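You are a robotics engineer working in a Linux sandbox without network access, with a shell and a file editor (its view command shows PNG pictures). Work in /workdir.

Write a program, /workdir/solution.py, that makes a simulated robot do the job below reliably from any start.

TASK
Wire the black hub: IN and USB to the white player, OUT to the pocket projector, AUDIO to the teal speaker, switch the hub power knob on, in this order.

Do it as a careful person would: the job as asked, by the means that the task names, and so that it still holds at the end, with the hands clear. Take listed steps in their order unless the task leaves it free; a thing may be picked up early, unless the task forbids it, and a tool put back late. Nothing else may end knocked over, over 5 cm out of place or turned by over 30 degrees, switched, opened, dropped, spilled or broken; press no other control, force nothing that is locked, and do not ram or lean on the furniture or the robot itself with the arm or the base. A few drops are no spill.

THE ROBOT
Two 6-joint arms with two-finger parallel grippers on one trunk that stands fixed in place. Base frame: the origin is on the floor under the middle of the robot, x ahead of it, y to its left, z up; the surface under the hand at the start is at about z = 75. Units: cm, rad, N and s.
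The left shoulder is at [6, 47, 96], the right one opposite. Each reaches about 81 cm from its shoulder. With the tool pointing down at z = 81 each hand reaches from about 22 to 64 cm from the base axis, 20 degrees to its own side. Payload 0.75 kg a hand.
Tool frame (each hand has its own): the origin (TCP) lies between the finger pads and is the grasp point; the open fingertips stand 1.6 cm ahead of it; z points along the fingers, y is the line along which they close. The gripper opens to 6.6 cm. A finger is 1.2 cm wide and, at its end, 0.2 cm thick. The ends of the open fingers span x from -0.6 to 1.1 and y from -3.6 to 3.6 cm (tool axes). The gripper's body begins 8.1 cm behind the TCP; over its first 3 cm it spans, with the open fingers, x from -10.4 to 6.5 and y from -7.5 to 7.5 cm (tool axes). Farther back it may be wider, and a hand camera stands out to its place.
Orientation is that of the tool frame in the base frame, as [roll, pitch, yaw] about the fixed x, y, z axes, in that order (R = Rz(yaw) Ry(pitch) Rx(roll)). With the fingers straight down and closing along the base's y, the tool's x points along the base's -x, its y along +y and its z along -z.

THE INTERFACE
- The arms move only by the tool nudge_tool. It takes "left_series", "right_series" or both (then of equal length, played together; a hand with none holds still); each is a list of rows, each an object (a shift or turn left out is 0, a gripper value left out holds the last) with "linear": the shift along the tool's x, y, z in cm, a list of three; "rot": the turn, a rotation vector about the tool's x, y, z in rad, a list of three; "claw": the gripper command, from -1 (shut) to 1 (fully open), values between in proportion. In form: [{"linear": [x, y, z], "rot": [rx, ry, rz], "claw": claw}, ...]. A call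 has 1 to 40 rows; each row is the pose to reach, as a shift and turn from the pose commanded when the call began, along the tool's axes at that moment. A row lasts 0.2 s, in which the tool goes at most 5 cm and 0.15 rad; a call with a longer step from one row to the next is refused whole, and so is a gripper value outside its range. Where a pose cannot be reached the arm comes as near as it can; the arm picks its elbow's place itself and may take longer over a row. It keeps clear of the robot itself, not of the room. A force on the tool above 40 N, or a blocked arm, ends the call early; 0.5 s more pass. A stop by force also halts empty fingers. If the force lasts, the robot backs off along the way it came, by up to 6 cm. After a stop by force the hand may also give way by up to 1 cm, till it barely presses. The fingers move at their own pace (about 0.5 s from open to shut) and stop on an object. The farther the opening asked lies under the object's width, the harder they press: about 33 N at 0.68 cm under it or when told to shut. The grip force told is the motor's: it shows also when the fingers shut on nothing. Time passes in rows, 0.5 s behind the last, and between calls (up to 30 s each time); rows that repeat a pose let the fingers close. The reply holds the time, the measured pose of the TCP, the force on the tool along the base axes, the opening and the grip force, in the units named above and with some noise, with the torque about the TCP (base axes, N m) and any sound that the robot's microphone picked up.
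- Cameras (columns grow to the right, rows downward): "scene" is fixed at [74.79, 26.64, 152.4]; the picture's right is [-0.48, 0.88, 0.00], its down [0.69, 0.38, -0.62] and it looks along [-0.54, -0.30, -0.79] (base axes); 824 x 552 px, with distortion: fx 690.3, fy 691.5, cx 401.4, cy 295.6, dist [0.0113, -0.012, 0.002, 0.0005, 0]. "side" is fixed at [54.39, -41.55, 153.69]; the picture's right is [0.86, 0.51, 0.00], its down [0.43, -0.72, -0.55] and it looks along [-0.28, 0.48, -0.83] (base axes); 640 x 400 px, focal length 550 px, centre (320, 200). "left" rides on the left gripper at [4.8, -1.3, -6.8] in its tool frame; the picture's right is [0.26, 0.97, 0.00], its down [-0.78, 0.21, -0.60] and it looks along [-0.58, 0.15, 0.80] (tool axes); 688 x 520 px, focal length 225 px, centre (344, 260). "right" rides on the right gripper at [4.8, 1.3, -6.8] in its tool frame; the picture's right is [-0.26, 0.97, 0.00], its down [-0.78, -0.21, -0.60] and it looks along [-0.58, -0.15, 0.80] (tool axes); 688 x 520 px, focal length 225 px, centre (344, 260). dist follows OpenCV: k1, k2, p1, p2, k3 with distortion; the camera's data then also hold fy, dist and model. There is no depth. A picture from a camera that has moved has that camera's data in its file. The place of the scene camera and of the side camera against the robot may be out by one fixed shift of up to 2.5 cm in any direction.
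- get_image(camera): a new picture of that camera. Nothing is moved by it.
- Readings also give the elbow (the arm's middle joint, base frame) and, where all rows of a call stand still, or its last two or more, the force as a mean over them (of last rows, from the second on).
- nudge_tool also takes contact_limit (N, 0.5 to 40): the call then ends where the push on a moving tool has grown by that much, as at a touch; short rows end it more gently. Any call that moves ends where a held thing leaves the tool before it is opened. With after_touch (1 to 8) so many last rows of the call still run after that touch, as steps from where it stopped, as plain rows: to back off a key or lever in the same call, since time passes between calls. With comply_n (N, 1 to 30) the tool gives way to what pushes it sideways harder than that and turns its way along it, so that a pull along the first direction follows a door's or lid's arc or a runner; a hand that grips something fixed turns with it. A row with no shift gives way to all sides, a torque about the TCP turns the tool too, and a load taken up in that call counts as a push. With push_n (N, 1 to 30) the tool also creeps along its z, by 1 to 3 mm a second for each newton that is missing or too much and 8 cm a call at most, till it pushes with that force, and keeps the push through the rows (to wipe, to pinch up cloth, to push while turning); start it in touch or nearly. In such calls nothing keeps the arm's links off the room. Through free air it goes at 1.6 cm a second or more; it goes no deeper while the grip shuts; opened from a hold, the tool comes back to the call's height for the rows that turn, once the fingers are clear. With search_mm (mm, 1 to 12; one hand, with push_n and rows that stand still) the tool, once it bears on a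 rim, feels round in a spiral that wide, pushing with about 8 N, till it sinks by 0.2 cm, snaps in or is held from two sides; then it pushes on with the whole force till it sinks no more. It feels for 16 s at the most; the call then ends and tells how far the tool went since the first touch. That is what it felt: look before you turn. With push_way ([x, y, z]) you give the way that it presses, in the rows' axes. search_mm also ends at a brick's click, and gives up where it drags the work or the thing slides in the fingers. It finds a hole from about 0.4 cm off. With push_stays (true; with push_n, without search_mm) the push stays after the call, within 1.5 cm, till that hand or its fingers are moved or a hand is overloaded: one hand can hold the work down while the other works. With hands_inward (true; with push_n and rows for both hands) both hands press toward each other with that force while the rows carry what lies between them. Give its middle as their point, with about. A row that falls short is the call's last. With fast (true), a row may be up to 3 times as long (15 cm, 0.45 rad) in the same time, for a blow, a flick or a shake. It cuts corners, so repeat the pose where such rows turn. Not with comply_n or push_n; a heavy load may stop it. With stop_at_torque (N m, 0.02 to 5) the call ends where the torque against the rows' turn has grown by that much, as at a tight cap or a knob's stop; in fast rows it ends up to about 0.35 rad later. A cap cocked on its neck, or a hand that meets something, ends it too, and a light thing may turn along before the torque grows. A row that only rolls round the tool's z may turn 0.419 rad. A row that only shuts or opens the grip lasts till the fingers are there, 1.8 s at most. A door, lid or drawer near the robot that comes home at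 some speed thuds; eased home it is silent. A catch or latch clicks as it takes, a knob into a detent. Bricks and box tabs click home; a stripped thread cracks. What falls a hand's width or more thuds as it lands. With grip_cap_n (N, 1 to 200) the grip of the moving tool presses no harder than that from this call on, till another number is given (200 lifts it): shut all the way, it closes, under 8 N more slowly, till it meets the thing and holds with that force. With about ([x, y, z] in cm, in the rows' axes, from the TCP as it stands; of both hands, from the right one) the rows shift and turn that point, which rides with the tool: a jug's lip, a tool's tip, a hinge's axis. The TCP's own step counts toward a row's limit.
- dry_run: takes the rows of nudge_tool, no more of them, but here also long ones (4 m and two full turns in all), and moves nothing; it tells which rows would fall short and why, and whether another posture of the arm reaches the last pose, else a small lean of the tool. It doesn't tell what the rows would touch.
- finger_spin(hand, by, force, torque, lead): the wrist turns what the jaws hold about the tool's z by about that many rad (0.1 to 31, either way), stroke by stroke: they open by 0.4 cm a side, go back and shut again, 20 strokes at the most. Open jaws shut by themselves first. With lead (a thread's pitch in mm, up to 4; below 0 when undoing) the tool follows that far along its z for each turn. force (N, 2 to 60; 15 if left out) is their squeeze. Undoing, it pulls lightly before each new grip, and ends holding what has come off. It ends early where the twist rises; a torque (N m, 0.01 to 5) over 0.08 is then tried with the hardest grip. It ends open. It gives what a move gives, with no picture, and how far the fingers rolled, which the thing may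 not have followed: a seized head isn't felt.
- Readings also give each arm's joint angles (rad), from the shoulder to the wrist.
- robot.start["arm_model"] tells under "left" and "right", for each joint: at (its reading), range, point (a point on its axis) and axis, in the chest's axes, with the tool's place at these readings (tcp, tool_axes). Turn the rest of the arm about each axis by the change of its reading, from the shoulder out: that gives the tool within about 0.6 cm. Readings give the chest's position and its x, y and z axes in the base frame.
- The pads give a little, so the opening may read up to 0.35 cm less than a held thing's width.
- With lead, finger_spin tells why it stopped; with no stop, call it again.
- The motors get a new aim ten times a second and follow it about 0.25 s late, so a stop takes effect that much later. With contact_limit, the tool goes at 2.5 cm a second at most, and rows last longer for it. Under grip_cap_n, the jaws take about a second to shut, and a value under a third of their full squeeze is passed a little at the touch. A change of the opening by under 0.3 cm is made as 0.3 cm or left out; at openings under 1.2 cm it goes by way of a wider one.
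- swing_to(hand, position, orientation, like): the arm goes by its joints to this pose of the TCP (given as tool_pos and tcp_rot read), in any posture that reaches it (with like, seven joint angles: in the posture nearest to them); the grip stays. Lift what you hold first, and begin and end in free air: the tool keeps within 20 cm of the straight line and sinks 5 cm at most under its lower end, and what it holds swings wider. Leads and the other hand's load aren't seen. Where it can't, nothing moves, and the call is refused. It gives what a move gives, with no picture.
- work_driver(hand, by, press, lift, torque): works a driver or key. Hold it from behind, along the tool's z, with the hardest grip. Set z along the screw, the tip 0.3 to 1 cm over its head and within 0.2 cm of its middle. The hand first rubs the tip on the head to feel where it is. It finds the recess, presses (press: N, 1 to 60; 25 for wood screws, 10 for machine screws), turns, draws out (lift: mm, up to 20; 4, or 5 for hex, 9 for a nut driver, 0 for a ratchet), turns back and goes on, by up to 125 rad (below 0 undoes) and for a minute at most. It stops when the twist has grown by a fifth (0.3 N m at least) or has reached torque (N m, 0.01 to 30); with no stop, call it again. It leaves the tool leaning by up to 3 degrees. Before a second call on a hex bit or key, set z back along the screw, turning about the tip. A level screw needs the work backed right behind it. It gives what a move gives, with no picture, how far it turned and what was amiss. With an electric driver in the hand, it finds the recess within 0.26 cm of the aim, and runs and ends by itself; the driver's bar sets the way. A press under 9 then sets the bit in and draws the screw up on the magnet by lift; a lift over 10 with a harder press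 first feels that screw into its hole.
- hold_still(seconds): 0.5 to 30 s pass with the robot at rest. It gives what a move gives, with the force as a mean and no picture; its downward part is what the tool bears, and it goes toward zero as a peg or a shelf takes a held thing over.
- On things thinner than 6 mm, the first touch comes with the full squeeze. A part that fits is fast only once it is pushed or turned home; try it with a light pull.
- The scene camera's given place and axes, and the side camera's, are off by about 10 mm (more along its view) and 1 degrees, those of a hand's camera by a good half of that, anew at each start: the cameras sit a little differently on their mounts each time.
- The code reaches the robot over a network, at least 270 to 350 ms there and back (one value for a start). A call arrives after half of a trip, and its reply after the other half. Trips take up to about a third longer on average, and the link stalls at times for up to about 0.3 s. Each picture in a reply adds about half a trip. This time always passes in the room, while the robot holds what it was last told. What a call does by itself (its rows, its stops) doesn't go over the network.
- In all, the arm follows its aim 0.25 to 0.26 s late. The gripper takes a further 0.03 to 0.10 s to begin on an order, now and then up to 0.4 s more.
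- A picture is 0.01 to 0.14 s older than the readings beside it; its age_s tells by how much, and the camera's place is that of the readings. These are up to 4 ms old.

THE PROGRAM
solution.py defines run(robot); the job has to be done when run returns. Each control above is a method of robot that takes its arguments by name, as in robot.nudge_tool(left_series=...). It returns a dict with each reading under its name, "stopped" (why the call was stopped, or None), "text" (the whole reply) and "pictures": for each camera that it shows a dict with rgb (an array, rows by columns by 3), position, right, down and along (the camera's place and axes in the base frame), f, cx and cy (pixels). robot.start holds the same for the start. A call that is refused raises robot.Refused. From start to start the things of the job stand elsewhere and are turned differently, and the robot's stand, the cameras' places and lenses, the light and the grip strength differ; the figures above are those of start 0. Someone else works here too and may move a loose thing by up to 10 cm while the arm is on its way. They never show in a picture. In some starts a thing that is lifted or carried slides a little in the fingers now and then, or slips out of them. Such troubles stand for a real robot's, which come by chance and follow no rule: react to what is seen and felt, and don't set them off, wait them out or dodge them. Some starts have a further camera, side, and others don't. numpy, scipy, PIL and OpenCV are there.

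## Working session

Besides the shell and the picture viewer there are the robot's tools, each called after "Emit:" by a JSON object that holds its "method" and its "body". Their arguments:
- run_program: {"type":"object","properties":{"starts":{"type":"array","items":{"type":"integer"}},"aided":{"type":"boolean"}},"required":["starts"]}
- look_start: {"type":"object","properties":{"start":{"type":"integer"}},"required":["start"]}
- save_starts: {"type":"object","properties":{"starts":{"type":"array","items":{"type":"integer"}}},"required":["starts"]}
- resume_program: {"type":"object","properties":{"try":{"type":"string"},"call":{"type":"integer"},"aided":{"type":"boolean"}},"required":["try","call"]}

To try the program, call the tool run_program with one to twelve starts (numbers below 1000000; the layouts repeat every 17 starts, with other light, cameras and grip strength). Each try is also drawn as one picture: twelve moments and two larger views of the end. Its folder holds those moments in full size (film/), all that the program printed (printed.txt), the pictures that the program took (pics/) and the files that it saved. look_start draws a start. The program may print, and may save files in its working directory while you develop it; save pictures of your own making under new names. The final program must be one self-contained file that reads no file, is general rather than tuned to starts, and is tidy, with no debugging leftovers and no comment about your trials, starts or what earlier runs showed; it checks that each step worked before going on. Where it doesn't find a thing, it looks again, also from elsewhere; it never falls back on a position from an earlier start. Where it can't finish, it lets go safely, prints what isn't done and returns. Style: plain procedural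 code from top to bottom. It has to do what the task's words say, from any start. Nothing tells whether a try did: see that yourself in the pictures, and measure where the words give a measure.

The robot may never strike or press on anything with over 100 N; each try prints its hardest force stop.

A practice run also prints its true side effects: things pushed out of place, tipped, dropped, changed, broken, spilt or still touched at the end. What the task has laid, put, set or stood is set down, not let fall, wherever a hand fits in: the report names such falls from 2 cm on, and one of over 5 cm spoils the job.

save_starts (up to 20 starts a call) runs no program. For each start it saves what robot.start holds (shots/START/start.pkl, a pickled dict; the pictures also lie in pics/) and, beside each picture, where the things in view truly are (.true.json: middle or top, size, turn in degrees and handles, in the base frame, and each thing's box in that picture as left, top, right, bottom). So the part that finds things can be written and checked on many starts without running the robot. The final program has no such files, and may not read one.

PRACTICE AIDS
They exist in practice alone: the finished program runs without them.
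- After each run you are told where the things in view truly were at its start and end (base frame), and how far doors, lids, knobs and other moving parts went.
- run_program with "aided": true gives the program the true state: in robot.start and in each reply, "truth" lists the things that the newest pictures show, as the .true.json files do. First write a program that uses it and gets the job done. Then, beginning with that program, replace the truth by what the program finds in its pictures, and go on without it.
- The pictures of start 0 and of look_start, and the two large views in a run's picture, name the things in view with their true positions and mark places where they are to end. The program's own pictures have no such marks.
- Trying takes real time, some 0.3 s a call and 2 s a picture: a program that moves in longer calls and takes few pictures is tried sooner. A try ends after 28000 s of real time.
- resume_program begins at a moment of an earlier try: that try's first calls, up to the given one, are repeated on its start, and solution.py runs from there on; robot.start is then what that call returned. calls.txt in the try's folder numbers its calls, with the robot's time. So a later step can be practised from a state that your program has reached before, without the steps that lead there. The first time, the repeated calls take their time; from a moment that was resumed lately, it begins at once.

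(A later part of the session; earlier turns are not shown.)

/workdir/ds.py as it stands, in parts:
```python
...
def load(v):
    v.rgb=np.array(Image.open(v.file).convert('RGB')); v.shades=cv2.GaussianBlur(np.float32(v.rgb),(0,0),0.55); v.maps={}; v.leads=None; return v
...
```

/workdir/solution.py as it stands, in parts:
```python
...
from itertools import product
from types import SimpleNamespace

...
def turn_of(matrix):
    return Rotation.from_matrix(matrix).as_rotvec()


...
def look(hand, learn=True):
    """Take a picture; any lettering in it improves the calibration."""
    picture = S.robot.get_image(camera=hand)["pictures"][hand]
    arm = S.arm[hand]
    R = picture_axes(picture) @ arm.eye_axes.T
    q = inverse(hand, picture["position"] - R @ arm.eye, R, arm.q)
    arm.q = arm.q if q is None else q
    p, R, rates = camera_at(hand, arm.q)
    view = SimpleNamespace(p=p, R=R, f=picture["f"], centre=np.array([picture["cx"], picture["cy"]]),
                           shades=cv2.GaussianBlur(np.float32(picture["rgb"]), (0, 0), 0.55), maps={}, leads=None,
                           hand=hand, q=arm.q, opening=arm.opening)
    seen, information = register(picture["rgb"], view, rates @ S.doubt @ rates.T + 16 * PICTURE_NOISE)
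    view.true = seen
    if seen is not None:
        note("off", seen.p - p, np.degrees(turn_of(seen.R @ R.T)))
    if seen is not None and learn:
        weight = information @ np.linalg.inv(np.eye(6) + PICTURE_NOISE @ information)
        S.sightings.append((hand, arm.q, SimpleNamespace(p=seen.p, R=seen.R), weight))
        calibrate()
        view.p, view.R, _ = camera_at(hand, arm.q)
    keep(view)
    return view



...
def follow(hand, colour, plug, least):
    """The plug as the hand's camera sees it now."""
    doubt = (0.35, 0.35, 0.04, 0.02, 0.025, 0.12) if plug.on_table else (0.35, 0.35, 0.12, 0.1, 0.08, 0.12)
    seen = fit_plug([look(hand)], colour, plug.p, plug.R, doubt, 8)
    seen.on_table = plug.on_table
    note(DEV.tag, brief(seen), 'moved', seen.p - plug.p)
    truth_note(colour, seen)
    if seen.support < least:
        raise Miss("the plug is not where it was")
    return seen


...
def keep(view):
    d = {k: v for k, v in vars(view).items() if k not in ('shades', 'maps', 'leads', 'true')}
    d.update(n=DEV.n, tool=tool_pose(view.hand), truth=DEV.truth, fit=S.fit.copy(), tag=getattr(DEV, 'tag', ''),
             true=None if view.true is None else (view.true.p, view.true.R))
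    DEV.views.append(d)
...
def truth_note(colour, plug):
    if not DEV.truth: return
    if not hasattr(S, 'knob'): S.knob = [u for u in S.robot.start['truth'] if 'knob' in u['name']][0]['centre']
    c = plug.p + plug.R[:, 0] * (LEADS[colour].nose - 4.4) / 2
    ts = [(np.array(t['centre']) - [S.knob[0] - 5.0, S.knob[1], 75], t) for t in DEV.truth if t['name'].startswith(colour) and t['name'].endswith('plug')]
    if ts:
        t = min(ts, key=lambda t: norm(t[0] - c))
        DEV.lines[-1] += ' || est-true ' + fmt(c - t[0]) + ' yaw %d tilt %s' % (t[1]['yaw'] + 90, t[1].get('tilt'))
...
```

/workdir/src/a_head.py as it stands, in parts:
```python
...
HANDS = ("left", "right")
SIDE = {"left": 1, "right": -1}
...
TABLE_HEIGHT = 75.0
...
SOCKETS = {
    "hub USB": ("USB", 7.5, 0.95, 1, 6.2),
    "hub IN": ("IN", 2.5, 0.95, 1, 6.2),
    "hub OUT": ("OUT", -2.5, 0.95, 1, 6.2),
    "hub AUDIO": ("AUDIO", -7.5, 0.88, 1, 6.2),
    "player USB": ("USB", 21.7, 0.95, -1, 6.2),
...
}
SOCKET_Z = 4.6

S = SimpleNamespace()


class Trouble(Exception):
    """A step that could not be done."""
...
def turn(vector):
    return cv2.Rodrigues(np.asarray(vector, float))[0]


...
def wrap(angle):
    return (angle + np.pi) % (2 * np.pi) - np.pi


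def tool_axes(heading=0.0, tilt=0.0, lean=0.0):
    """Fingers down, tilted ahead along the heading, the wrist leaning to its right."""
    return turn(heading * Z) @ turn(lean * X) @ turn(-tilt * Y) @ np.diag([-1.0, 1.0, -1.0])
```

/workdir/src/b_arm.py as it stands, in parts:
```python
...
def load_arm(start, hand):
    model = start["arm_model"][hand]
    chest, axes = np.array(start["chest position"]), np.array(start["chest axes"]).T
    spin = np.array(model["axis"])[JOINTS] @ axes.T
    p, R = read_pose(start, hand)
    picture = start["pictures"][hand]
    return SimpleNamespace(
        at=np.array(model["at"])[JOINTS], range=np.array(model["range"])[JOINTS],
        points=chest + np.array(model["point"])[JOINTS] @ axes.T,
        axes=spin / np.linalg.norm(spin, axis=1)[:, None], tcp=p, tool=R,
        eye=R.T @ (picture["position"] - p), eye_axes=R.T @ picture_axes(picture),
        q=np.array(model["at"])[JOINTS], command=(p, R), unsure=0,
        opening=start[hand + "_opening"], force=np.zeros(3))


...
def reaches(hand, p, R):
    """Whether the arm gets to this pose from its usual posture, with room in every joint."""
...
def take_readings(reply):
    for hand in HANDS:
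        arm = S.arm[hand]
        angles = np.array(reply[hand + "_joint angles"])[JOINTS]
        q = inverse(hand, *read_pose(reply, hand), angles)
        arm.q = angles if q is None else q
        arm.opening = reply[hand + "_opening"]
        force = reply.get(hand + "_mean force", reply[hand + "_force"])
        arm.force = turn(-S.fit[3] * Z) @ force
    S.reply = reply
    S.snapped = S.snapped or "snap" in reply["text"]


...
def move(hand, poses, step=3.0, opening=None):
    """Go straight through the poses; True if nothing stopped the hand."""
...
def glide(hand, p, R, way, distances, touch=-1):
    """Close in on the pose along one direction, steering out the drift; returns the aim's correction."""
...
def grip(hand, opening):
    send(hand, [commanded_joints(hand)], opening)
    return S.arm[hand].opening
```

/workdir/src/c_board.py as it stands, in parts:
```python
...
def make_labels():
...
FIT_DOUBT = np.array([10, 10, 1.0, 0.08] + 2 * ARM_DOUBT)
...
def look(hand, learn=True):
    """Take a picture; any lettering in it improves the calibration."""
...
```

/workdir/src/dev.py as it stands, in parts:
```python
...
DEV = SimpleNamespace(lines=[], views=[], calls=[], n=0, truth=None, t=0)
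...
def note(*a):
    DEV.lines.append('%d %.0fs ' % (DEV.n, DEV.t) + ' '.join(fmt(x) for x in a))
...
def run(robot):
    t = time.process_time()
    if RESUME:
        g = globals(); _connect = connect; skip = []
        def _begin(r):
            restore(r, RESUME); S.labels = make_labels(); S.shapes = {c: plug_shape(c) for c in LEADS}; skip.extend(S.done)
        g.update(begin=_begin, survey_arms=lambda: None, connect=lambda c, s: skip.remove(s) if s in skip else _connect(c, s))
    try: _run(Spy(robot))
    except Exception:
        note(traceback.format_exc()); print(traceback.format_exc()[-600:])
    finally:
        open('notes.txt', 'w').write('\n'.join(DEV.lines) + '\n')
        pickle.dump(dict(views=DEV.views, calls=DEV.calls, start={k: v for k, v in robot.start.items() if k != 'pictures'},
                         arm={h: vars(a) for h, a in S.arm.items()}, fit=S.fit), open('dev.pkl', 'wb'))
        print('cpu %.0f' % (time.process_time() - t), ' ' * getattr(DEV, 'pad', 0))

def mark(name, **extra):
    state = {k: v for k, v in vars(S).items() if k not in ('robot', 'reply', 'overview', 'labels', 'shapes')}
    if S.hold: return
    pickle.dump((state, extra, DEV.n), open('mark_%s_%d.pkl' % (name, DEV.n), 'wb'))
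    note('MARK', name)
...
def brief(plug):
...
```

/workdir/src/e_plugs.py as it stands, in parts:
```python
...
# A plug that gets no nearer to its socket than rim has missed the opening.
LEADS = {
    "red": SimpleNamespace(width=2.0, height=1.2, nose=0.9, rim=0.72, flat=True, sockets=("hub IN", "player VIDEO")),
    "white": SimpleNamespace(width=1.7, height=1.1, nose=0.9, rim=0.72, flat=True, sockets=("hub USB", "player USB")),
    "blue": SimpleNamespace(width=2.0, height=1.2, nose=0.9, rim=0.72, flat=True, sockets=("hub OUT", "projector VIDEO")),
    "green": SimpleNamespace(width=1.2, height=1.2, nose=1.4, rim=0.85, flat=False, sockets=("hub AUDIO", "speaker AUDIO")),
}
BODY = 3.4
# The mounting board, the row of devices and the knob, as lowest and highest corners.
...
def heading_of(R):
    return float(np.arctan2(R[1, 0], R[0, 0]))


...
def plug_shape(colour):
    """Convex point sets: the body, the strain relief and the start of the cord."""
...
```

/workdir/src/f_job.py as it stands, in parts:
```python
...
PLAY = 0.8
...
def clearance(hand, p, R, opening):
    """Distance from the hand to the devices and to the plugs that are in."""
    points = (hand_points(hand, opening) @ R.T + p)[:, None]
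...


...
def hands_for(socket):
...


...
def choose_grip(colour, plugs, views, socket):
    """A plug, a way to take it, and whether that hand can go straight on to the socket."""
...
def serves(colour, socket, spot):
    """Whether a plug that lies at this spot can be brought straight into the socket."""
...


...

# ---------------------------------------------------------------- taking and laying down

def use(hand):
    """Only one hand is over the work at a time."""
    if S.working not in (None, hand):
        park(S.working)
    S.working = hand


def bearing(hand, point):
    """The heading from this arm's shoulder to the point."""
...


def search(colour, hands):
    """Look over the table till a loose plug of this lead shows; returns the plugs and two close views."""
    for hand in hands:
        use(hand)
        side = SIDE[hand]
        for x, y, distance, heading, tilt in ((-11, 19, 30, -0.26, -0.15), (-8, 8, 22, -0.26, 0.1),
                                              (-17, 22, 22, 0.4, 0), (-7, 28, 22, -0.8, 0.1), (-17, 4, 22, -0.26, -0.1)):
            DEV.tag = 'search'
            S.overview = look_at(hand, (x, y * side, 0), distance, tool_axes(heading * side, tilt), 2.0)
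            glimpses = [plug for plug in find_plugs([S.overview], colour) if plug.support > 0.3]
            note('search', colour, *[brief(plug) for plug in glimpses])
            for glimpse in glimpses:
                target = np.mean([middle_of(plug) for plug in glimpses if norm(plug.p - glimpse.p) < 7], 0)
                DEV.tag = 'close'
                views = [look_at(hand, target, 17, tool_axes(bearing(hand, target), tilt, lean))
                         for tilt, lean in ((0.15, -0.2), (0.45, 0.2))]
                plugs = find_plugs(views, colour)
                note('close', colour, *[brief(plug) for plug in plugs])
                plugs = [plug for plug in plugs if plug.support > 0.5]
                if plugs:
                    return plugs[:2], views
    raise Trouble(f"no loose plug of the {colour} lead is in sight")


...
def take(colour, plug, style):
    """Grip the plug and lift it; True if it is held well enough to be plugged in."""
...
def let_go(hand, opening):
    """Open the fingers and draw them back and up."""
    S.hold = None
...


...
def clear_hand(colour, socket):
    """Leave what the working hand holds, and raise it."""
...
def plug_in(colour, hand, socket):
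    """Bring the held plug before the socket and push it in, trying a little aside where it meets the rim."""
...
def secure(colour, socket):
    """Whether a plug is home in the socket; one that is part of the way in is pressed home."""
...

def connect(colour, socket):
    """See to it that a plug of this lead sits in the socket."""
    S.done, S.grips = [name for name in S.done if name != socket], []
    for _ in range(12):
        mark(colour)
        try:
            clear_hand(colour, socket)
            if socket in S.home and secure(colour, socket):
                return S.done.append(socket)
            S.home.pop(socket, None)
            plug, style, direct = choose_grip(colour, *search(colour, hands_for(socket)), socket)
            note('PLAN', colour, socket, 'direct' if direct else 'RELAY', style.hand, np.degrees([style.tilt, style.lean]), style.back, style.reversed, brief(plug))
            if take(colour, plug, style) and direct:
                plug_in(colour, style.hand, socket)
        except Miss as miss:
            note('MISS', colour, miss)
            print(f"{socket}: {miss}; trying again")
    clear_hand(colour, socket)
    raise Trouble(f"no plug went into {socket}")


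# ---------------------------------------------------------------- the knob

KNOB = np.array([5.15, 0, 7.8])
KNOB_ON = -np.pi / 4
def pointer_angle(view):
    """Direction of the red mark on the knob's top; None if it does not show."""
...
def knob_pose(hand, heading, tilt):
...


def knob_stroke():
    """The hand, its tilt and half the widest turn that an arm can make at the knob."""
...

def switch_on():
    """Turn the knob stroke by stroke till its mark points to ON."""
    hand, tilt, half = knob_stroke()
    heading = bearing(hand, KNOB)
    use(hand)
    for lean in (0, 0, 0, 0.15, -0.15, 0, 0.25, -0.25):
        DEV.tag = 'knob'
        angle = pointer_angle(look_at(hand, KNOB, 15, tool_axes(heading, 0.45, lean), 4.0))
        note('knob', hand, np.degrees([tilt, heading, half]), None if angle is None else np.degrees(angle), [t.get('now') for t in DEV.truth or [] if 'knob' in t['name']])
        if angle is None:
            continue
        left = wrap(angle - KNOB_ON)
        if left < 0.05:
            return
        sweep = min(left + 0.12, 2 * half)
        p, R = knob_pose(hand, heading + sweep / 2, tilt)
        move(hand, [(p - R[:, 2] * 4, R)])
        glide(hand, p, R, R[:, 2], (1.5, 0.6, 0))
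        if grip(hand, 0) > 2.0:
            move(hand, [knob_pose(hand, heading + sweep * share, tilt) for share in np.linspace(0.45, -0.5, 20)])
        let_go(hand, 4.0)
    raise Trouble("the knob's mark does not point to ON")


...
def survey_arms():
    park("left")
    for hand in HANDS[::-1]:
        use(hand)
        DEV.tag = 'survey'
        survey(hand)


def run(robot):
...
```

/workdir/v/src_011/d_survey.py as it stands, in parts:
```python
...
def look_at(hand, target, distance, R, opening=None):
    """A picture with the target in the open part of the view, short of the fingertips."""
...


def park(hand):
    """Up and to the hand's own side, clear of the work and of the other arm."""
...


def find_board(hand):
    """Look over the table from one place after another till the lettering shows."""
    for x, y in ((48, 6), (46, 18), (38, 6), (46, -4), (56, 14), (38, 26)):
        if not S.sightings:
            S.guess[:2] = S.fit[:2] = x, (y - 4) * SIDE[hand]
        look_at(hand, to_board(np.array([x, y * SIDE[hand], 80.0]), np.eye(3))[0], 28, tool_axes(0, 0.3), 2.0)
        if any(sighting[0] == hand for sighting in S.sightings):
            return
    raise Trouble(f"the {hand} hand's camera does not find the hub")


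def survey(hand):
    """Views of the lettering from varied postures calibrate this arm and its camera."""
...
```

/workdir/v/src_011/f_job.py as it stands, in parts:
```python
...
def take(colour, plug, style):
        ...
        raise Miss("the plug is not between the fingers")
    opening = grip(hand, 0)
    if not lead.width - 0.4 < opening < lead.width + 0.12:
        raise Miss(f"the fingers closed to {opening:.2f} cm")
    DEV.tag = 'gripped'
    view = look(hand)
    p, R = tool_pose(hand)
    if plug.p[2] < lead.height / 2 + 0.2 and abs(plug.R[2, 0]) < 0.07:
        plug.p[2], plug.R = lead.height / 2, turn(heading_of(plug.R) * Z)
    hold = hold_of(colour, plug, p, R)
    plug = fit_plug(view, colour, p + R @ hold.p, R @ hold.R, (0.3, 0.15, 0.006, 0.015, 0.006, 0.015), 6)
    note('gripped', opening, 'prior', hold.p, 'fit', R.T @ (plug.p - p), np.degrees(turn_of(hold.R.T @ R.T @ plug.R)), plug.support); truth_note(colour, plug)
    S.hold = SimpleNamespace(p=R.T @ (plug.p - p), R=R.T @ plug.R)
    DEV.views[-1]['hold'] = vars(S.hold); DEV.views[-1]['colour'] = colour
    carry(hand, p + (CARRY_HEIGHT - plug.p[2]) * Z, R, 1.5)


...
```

```bash
cd /workdir && python3 - <<'EOF'
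import re
s = open('src/f_job.py').read()

old = s[s.index('def connect(colour, socket):'):s.index('# ---------------------------------------------------------------- the knob')]
new = '''def connect(colour, socket):
    """See to it that a plug of this lead sits in the socket."""
    S.done, S.grips = [name for name in S.done if name != socket], []
    for attempts_left in reversed(range(13)):
        mark(colour)
        try:
            clear_hand(colour, socket)
            if socket in S.home and secure(colour, socket):
                return S.done.append(socket)
            if not attempts_left:
                break
            S.home.pop(socket, None)
            plug, style, direct = choose_grip(colour, *search(colour, hands_for(socket)), socket)
            note('PLAN', colour, socket, 'direct' if direct else 'RELAY', style.hand, np.degrees([style.tilt, style.lean]), style.back, style.reversed, brief(plug))
            if take(colour, plug, style) and direct:
                plug_in(colour, style.hand, socket)
        except (Miss, S.robot.Refused) as miss:
            note('MISS', colour, miss)
            print(f"{socket}: {miss}")
    raise Trouble(f"no plug went into {socket}")


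'''
s = s.replace(old, new)

old = s[s.index('def switch_on():'):]
new = '''def turn_knob(hand, tilt, sweep):
    """One clockwise stroke."""
    heading = bearing(hand, KNOB)
    p, R = knob_pose(hand, heading + sweep / 2, tilt)
    move(hand, [(p - R[:, 2] * 4, R)])
    glide(hand, p, R, R[:, 2], (1.5, 0.6, 0))
    if grip(hand, 0) > 2.0:
        move(hand, [knob_pose(hand, heading + sweep * share, tilt) for share in np.linspace(0.45, -0.5, 20)])


def switch_on():
    """Turn the knob stroke by stroke till its mark points to ON."""
    hand, tilt, half = knob_stroke()
    use(hand)
    for lean in (0, 0, 0, 0.15, -0.15, 0, 0.25, -0.25, 0):
        DEV.tag = 'knob'
        angle = pointer_angle(look_at(hand, KNOB, 15, tool_axes(bearing(hand, KNOB), 0.45, lean), 4.0))
        note('knob', hand, np.degrees([tilt, half]), None if angle is None else np.degrees(angle), [t.get('now') for t in DEV.truth or [] if 'knob' in t['name']])
        if angle is None:
            continue
        to_go = wrap(angle - KNOB_ON)
        if to_go < 0.05:
            return
        with suppress(Miss):
            turn_knob(hand, tilt, min(to_go + 0.12, 2 * half))
        let_go(hand, 4.0)
    raise Trouble("the knob's mark does not point to ON")


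# ---------------------------------------------------------------- the job

def begin(robot):
    S.robot, S.reply = robot, robot.start
    S.arm = {hand: load_arm(robot.start, hand) for hand in HANDS}
    S.labels, S.sightings = make_labels(), []
    S.shapes = {colour: plug_shape(colour) for colour in LEADS}
    S.guess = np.zeros(len(FIT_DOUBT))
    S.guess[2] = TABLE_HEIGHT
    S.fit, S.doubt = S.guess.copy(), np.diag(FIT_DOUBT ** 2)
    S.done, S.home, S.hold, S.working, S.snapped = [], {}, None, "left", False


def withdraw():
    """Leave the work with empty hands."""
    if S.hold or S.reply[S.working + "_grasp_force"] > 5:
        let_go(S.working, 3.2)
    park(S.working)


def run(robot):
    begin(robot)
    try:
        for hand in HANDS[::-1]:
            use(hand)
            survey(hand)
        # The second round finds any plug that later work has pulled out.
        for _ in range(2):
            for colour, lead in LEADS.items():
                for socket in lead.sockets:
                    connect(colour, socket)
        mark('knob')
        switch_on()
    except (Trouble, robot.Refused) as trouble:
        note('TROUBLE', traceback.format_exc())
        undone = [name for name in SOCKETS if name not in S.done] + ["the power knob"]
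        print(f"Stopped: {trouble}. Not done: {', '.join(undone)}.")
    with suppress(Trouble, robot.Refused):
        withdraw()
'''
s = s.replace(old, new)
open('src/f_job.py', 'w').write(s)

d = open('src/d_survey.py').read()
d = d.replace('''    find_board(hand)
    side = SIDE[hand]
''', '''    DEV.tag = 'survey'
    find_board(hand)
    side = SIDE[hand]
''')
open('src/d_survey.py', 'w').write(d)

v = open('src/dev.py').read()
v = v.replace("g.update(begin=_begin, survey_arms=lambda: None, connect=", "_use = use; todo = [2]\n        def __use(h):\n            if todo[0] > 0: todo[0] -= 1\n            else: _use(h)\n        g.update(begin=_begin, survey=lambda h: None, use=__use, connect=")
open('src/dev.py', 'w').write(v)
EOF
sed -n 1,40p src/d_survey.py | head -30; python3 - <<'EOF'
import pickle, glob, numpy as np, json
for k in range(17):
    try: fs = glob.glob(f'/workdir/shots/{k}/pics/*scene*.true.json')
    except: continue
    if not fs: print(k, 'none'); continue
    t = json.load(open(fs[0]))
    t = t if isinstance(t, list) else t.get('things', t)
    print(k, [(u['name'][:9], np.round(u.get('centre', u.get('top')),1).tolist(), u.get('yaw')) for u in t if any(w in u['name'] for w in ('knob', 'speaker'))and 'plug' not in u['name']][:3])
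EOF
```

```text
# ---------------------------------------------------------------- survey

def look_at(hand, target, distance, R, opening=None):
    """A picture with the target in the open part of the view, short of the fingertips."""
    p = np.asarray(target, float) - R @ (S.arm[hand].eye + distance * np.array([-0.12, 0, 1]))
    move(hand, [within_reach(hand, p, R, REACH - 1)], opening=opening)
    return look(hand)


def park(hand):
    """Up and to the hand's own side, clear of the work and of the other arm."""
    p, R = tool_pose(hand)
    move(hand, [((p[0], p[1], max(p[2], 16)), R), to_board(np.array([24, 36 * SIDE[hand], 100.0]), tool_axes())])


def find_board(hand):
    """Look over the table from one place after another till the lettering shows."""
    for x, y in ((48, 6), (46, 18), (38, 6), (46, -4), (56, 14), (38, 26)):
        if not S.sightings:
            S.guess[:2] = S.fit[:2] = x, (y - 4) * SIDE[hand]
        look_at(hand, to_board(np.array([x, y * SIDE[hand], 80.0]), np.eye(3))[0], 28, tool_axes(0, 0.3), 2.0)
        if any(sighting[0] == hand for sighting in S.sightings):
            return
    raise Trouble(f"the {hand} hand's camera does not find the hub")


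def survey(hand):
    """Views of the lettering from varied postures calibrate this arm and its camera."""
0 [('hub power', [52.0, 4.0, 82.0], None)]
1 [('hub power', [52.0, 4.0, 82.0], None)]
2 [('hub power', [57.0, -1.0, 82.0], None)]
3 [('hub power', [57.0, -1.0, 82.0], None)]
4 [('hub power', [57.0, -1.0, 82.0], None)]
5 [('hub power', [52.0, 4.0, 82.0], None)]
6 [('hub power', [52.0, 4.0, 82.0], None)]
7 [('hub power', [52.0, 4.0, 82.0], None)]
8 [('hub power', [52.0, 4.0, 82.0], None)]
9 [('hub power', [52.0, 9.0, 82.0], None)]
10 [('hub power', [52.0, 4.0, 82.0], None)]
11 [('hub power', [52.0, -1.0, 82.0], None)]
12 [('hub power', [52.0, 4.0, 82.0], None)]
13 [('hub power', [52.0, 4.0, 82.0], None)]
14 [('hub power', [57.0, -1.0, 82.0], None)]
15 [('hub power', [57.0, 9.0, 82.0], None)]
16 [('hub power', [52.0, 4.0, 82.0], None)]
```

View /workdir/start0/pics/000_scene.png

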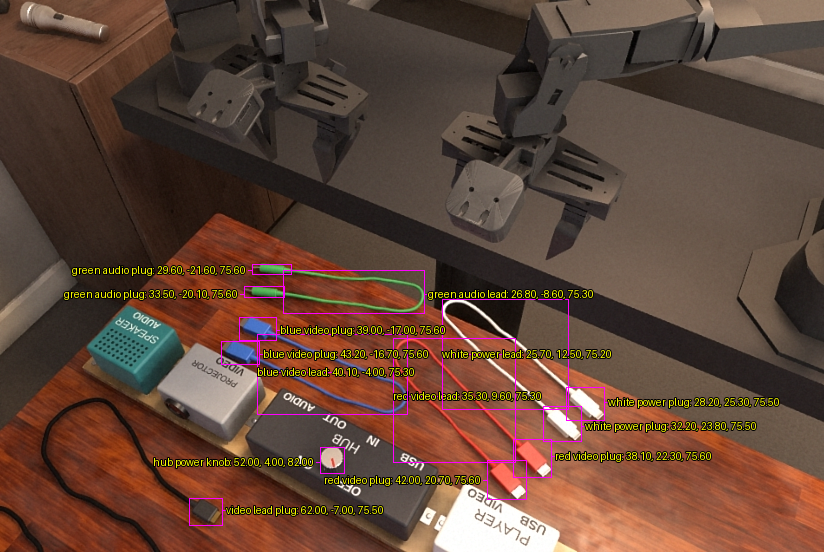

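```bash
cd /workdir && cat > fin.py <<'EOF'
"""Build the clean solution.py from src/."""
import re, ast, builtins
text = ''.join(open('/workdir/src/%s.py' % n).read() for n in ('a_head', 'b_arm', 'c_board', 'd_survey', 'e_plugs', 'f_job'))
text = text.replace('''    if seen is not None:
        note("off", seen.p - p, np.degrees(turn_of(seen.R @ R.T)))
''', '')
text = text.replace('''maps={}, leads=None,
                           hand=hand, q=arm.q, opening=arm.opening)''', 'maps={}, leads=None)')
lines = [l for l in text.split('\n') if not l.strip().startswith(('note(', 'truth_note(', 'mark(', 'keep(', 'DEV.', 'view.true')) and not l.rstrip().endswith('# dev')]
text = re.sub(r'\n{4,}', '\n\n\n', '\n'.join(lines)).rstrip() + '\n'
tree = ast.parse(text)
open('/workdir/solution.py', 'w').write(text)
# unused and undefined names
top = set()
for n in tree.body:
    if isinstance(n, (ast.FunctionDef, ast.ClassDef)): top.add(n.name)
    elif isinstance(n, (ast.Import, ast.ImportFrom)): top |= {(a.asname or a.name) for a in n.names}
    elif isinstance(n, ast.Assign): top |= {x.id for t in n.targets for x in ast.walk(t) if isinstance(x, ast.Name)}
loads = {x.id for x in ast.walk(tree) if isinstance(x, ast.Name) and isinstance(x.ctx, ast.Load)}
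print('unused top', top - loads - {'run'})
for f in [n for n in tree.body if isinstance(n, ast.FunctionDef)]:
    st = {x.id for x in ast.walk(f) if isinstance(x, ast.Name) and isinstance(x.ctx, ast.Store)} | {a.arg for x in ast.walk(f) if isinstance(x, ast.arguments) for a in x.args} | {x.name for x in ast.walk(f) if isinstance(x, ast.ExceptHandler) and x.name}
    ld = {x.id for x in ast.walk(f) if isinstance(x, ast.Name) and isinstance(x.ctx, ast.Load)}
    if st - ld - {'_'}: print(f.name, 'unused', st - ld - {'_'})
    if ld - st - top - set(dir(builtins)): print(f.name, 'UNDEFINED', ld - st - top - set(dir(builtins)))
stores = {x.attr for x in ast.walk(tree) if isinstance(x, ast.Attribute) and isinstance(x.ctx, ast.Store)} | {k.arg for x in ast.walk(tree) if isinstance(x, ast.Call) and getattr(x.func, 'id', '') == 'SimpleNamespace' for k in x.keywords if k.arg}
print('unread fields', stores - {x.attr for x in ast.walk(tree) if isinstance(x, ast.Attribute) and isinstance(x.ctx, ast.Load)})
print(len(text.split('\n')), 'lines; longest', max(map(len, text.split('\n'))))
EOF
python3 fin.py; grep -n "learn" solution.py; awk 'length>120' solution.py
```

```text
unused top set()
rings UNDEFINED {'sections'}
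unread fields {'force'}
1337 lines; longest 124
506:def look(hand, learn=True):
517:    if seen is not None and learn:
    "blue": SimpleNamespace(width=2.0, height=1.2, nose=0.9, rim=0.72, flat=True, sockets=("hub OUT", "projector VIDEO")),
    "green": SimpleNamespace(width=1.2, height=1.2, nose=1.4, rim=0.85, flat=False, sockets=("hub AUDIO", "speaker AUDIO")),
        if clearance(hand, p, R, LEADS[colour].width + PLAY) > 0.3 and reaches(hand, p, R) and serves(colour, socket, spot):
                                              (-17, 22, 22, 0.4, 0), (-7, 28, 22, -0.8, 0.1), (-17, 4, 22, -0.26, -0.1)):
        plug.p[2], plug.R, doubt = lead.height / 2, turn(heading_of(plug.R) * Z), (0.3, 0.15, 0.006, 0.015, 0.006, 0.015)
```

```bash
cd /workdir && python3 - <<'EOF'
def sub(path, a, b):
    s = open(path).read(); assert s.count(a) == 1, (path, a, s.count(a)); open(path, 'w').write(s.replace(a, b))
sub('src/c_board.py', 'def look(hand, learn=True):', 'def look(hand):')
sub('src/c_board.py', 'if seen is not None and learn:', 'if seen is not None:')
sub('src/b_arm.py', '''        force = reply.get(hand + "_mean force", reply[hand + "_force"])
        arm.force = turn(-S.fit[3] * Z) @ force
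''', '''        arm.force = turn(-S.fit[3] * Z) @ reply.get(hand + "_mean force", reply[hand + "_force"])  # dev
''')
sub('src/b_arm.py', '''command=(p, R), unsure=0,
        opening=start[hand + "_opening"], force=np.zeros(3))''', '''command=(p, R), unsure=0, opening=start[hand + "_opening"])''')
sub('src/e_plugs.py', '''LEADS = {
    "red": SimpleNamespace(width=2.0, height=1.2, nose=0.9, rim=0.72, flat=True, sockets=("hub IN", "player VIDEO")),
    "white": SimpleNamespace(width=1.7, height=1.1, nose=0.9, rim=0.72, flat=True, sockets=("hub USB", "player USB")),
    "blue": SimpleNamespace(width=2.0, height=1.2, nose=0.9, rim=0.72, flat=True, sockets=("hub OUT", "projector VIDEO")),
    "green": SimpleNamespace(width=1.2, height=1.2, nose=1.4, rim=0.85, flat=False, sockets=("hub AUDIO", "speaker AUDIO")),
}
''', '''VIDEO_PLUG = SimpleNamespace(width=2.0, height=1.2, nose=0.9, rim=0.72, flat=True)
USB_PLUG = SimpleNamespace(width=1.7, height=1.1, nose=0.9, rim=0.72, flat=True)
AUDIO_PLUG = SimpleNamespace(width=1.2, height=1.2, nose=1.4, rim=0.85, flat=False)
LEADS = {"red": VIDEO_PLUG, "white": USB_PLUG, "blue": VIDEO_PLUG, "green": AUDIO_PLUG}
''')
sub('src/a_head.py', '''SOCKET_Z = 4.6
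''', '''SOCKET_Z = 4.6
# The job in its order: the lead's colour and the socket for each plug.
WIRING = (("red", "hub IN"), ("red", "player VIDEO"), ("white", "hub USB"), ("white", "player USB"),
          ("blue", "hub OUT"), ("blue", "projector VIDEO"), ("green", "hub AUDIO"), ("green", "speaker AUDIO"))
''')
sub('src/f_job.py', '''        for _ in range(2):
            for colour, lead in LEADS.items():
                for socket in lead.sockets:
                    connect(colour, socket)
''', '''        for colour, socket in 2 * WIRING:
            connect(colour, socket)
''')
sub('src/f_job.py', '''undone = [name for name in SOCKETS if name not in S.done] + ["the power knob"]''', '''undone = [socket for _, socket in WIRING if socket not in S.done] + ["the power knob"]''')
sub('src/f_job.py', '''        if clearance(hand, p, R, LEADS[colour].width + PLAY) > 0.3 and reaches(hand, p, R) and serves(colour, socket, spot):
''', '''        free = clearance(hand, p, R, LEADS[colour].width + PLAY) > 0.3
        if free and reaches(hand, p, R) and serves(colour, socket, spot):
''')
sub('src/f_job.py', '''        for x, y, distance, heading, tilt in ((-11, 19, 30, -0.26, -0.15), (-8, 8, 22, -0.26, 0.1),
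                                              (-17, 22, 22, 0.4, 0), (-7, 28, 22, -0.8, 0.1), (-17, 4, 22, -0.26, -0.1)):
''', '''        for x, y, distance, heading, tilt in OUTLOOKS:
''')
sub('src/f_job.py', '''# ---------------------------------------------------------------- taking and laying down
''', '''# ---------------------------------------------------------------- taking and laying down

# Views of the table before the devices, for the left hand: x, y, distance, heading and tilt.
OUTLOOKS = ((-11, 19, 30, -0.26, -0.15), (-8, 8, 22, -0.26, 0.1), (-17, 22, 22, 0.4, 0),
            (-7, 28, 22, -0.8, 0.1), (-17, 4, 22, -0.26, -0.1))

''')
sub('src/f_job.py', '''        plug.p[2], plug.R, doubt = lead.height / 2, turn(heading_of(plug.R) * Z), (0.3, 0.15, 0.006, 0.015, 0.006, 0.015)
''', '''        plug.p[2], plug.R = lead.height / 2, turn(heading_of(plug.R) * Z)
        doubt = (0.3, 0.15, 0.006, 0.015, 0.006, 0.015)
''')
EOF
grep -n "sockets" src/[a-f]_*.py src/dev.py; python3 fin.py; cp solution.py final_v1.py
```

```text
src/f_job.py:220:    """Draw the plug back from under what may cross it, out from under the sockets, and up."""
unused top set()
rings UNDEFINED {'sections'}
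unread fields set()
1339 lines; longest 119
```

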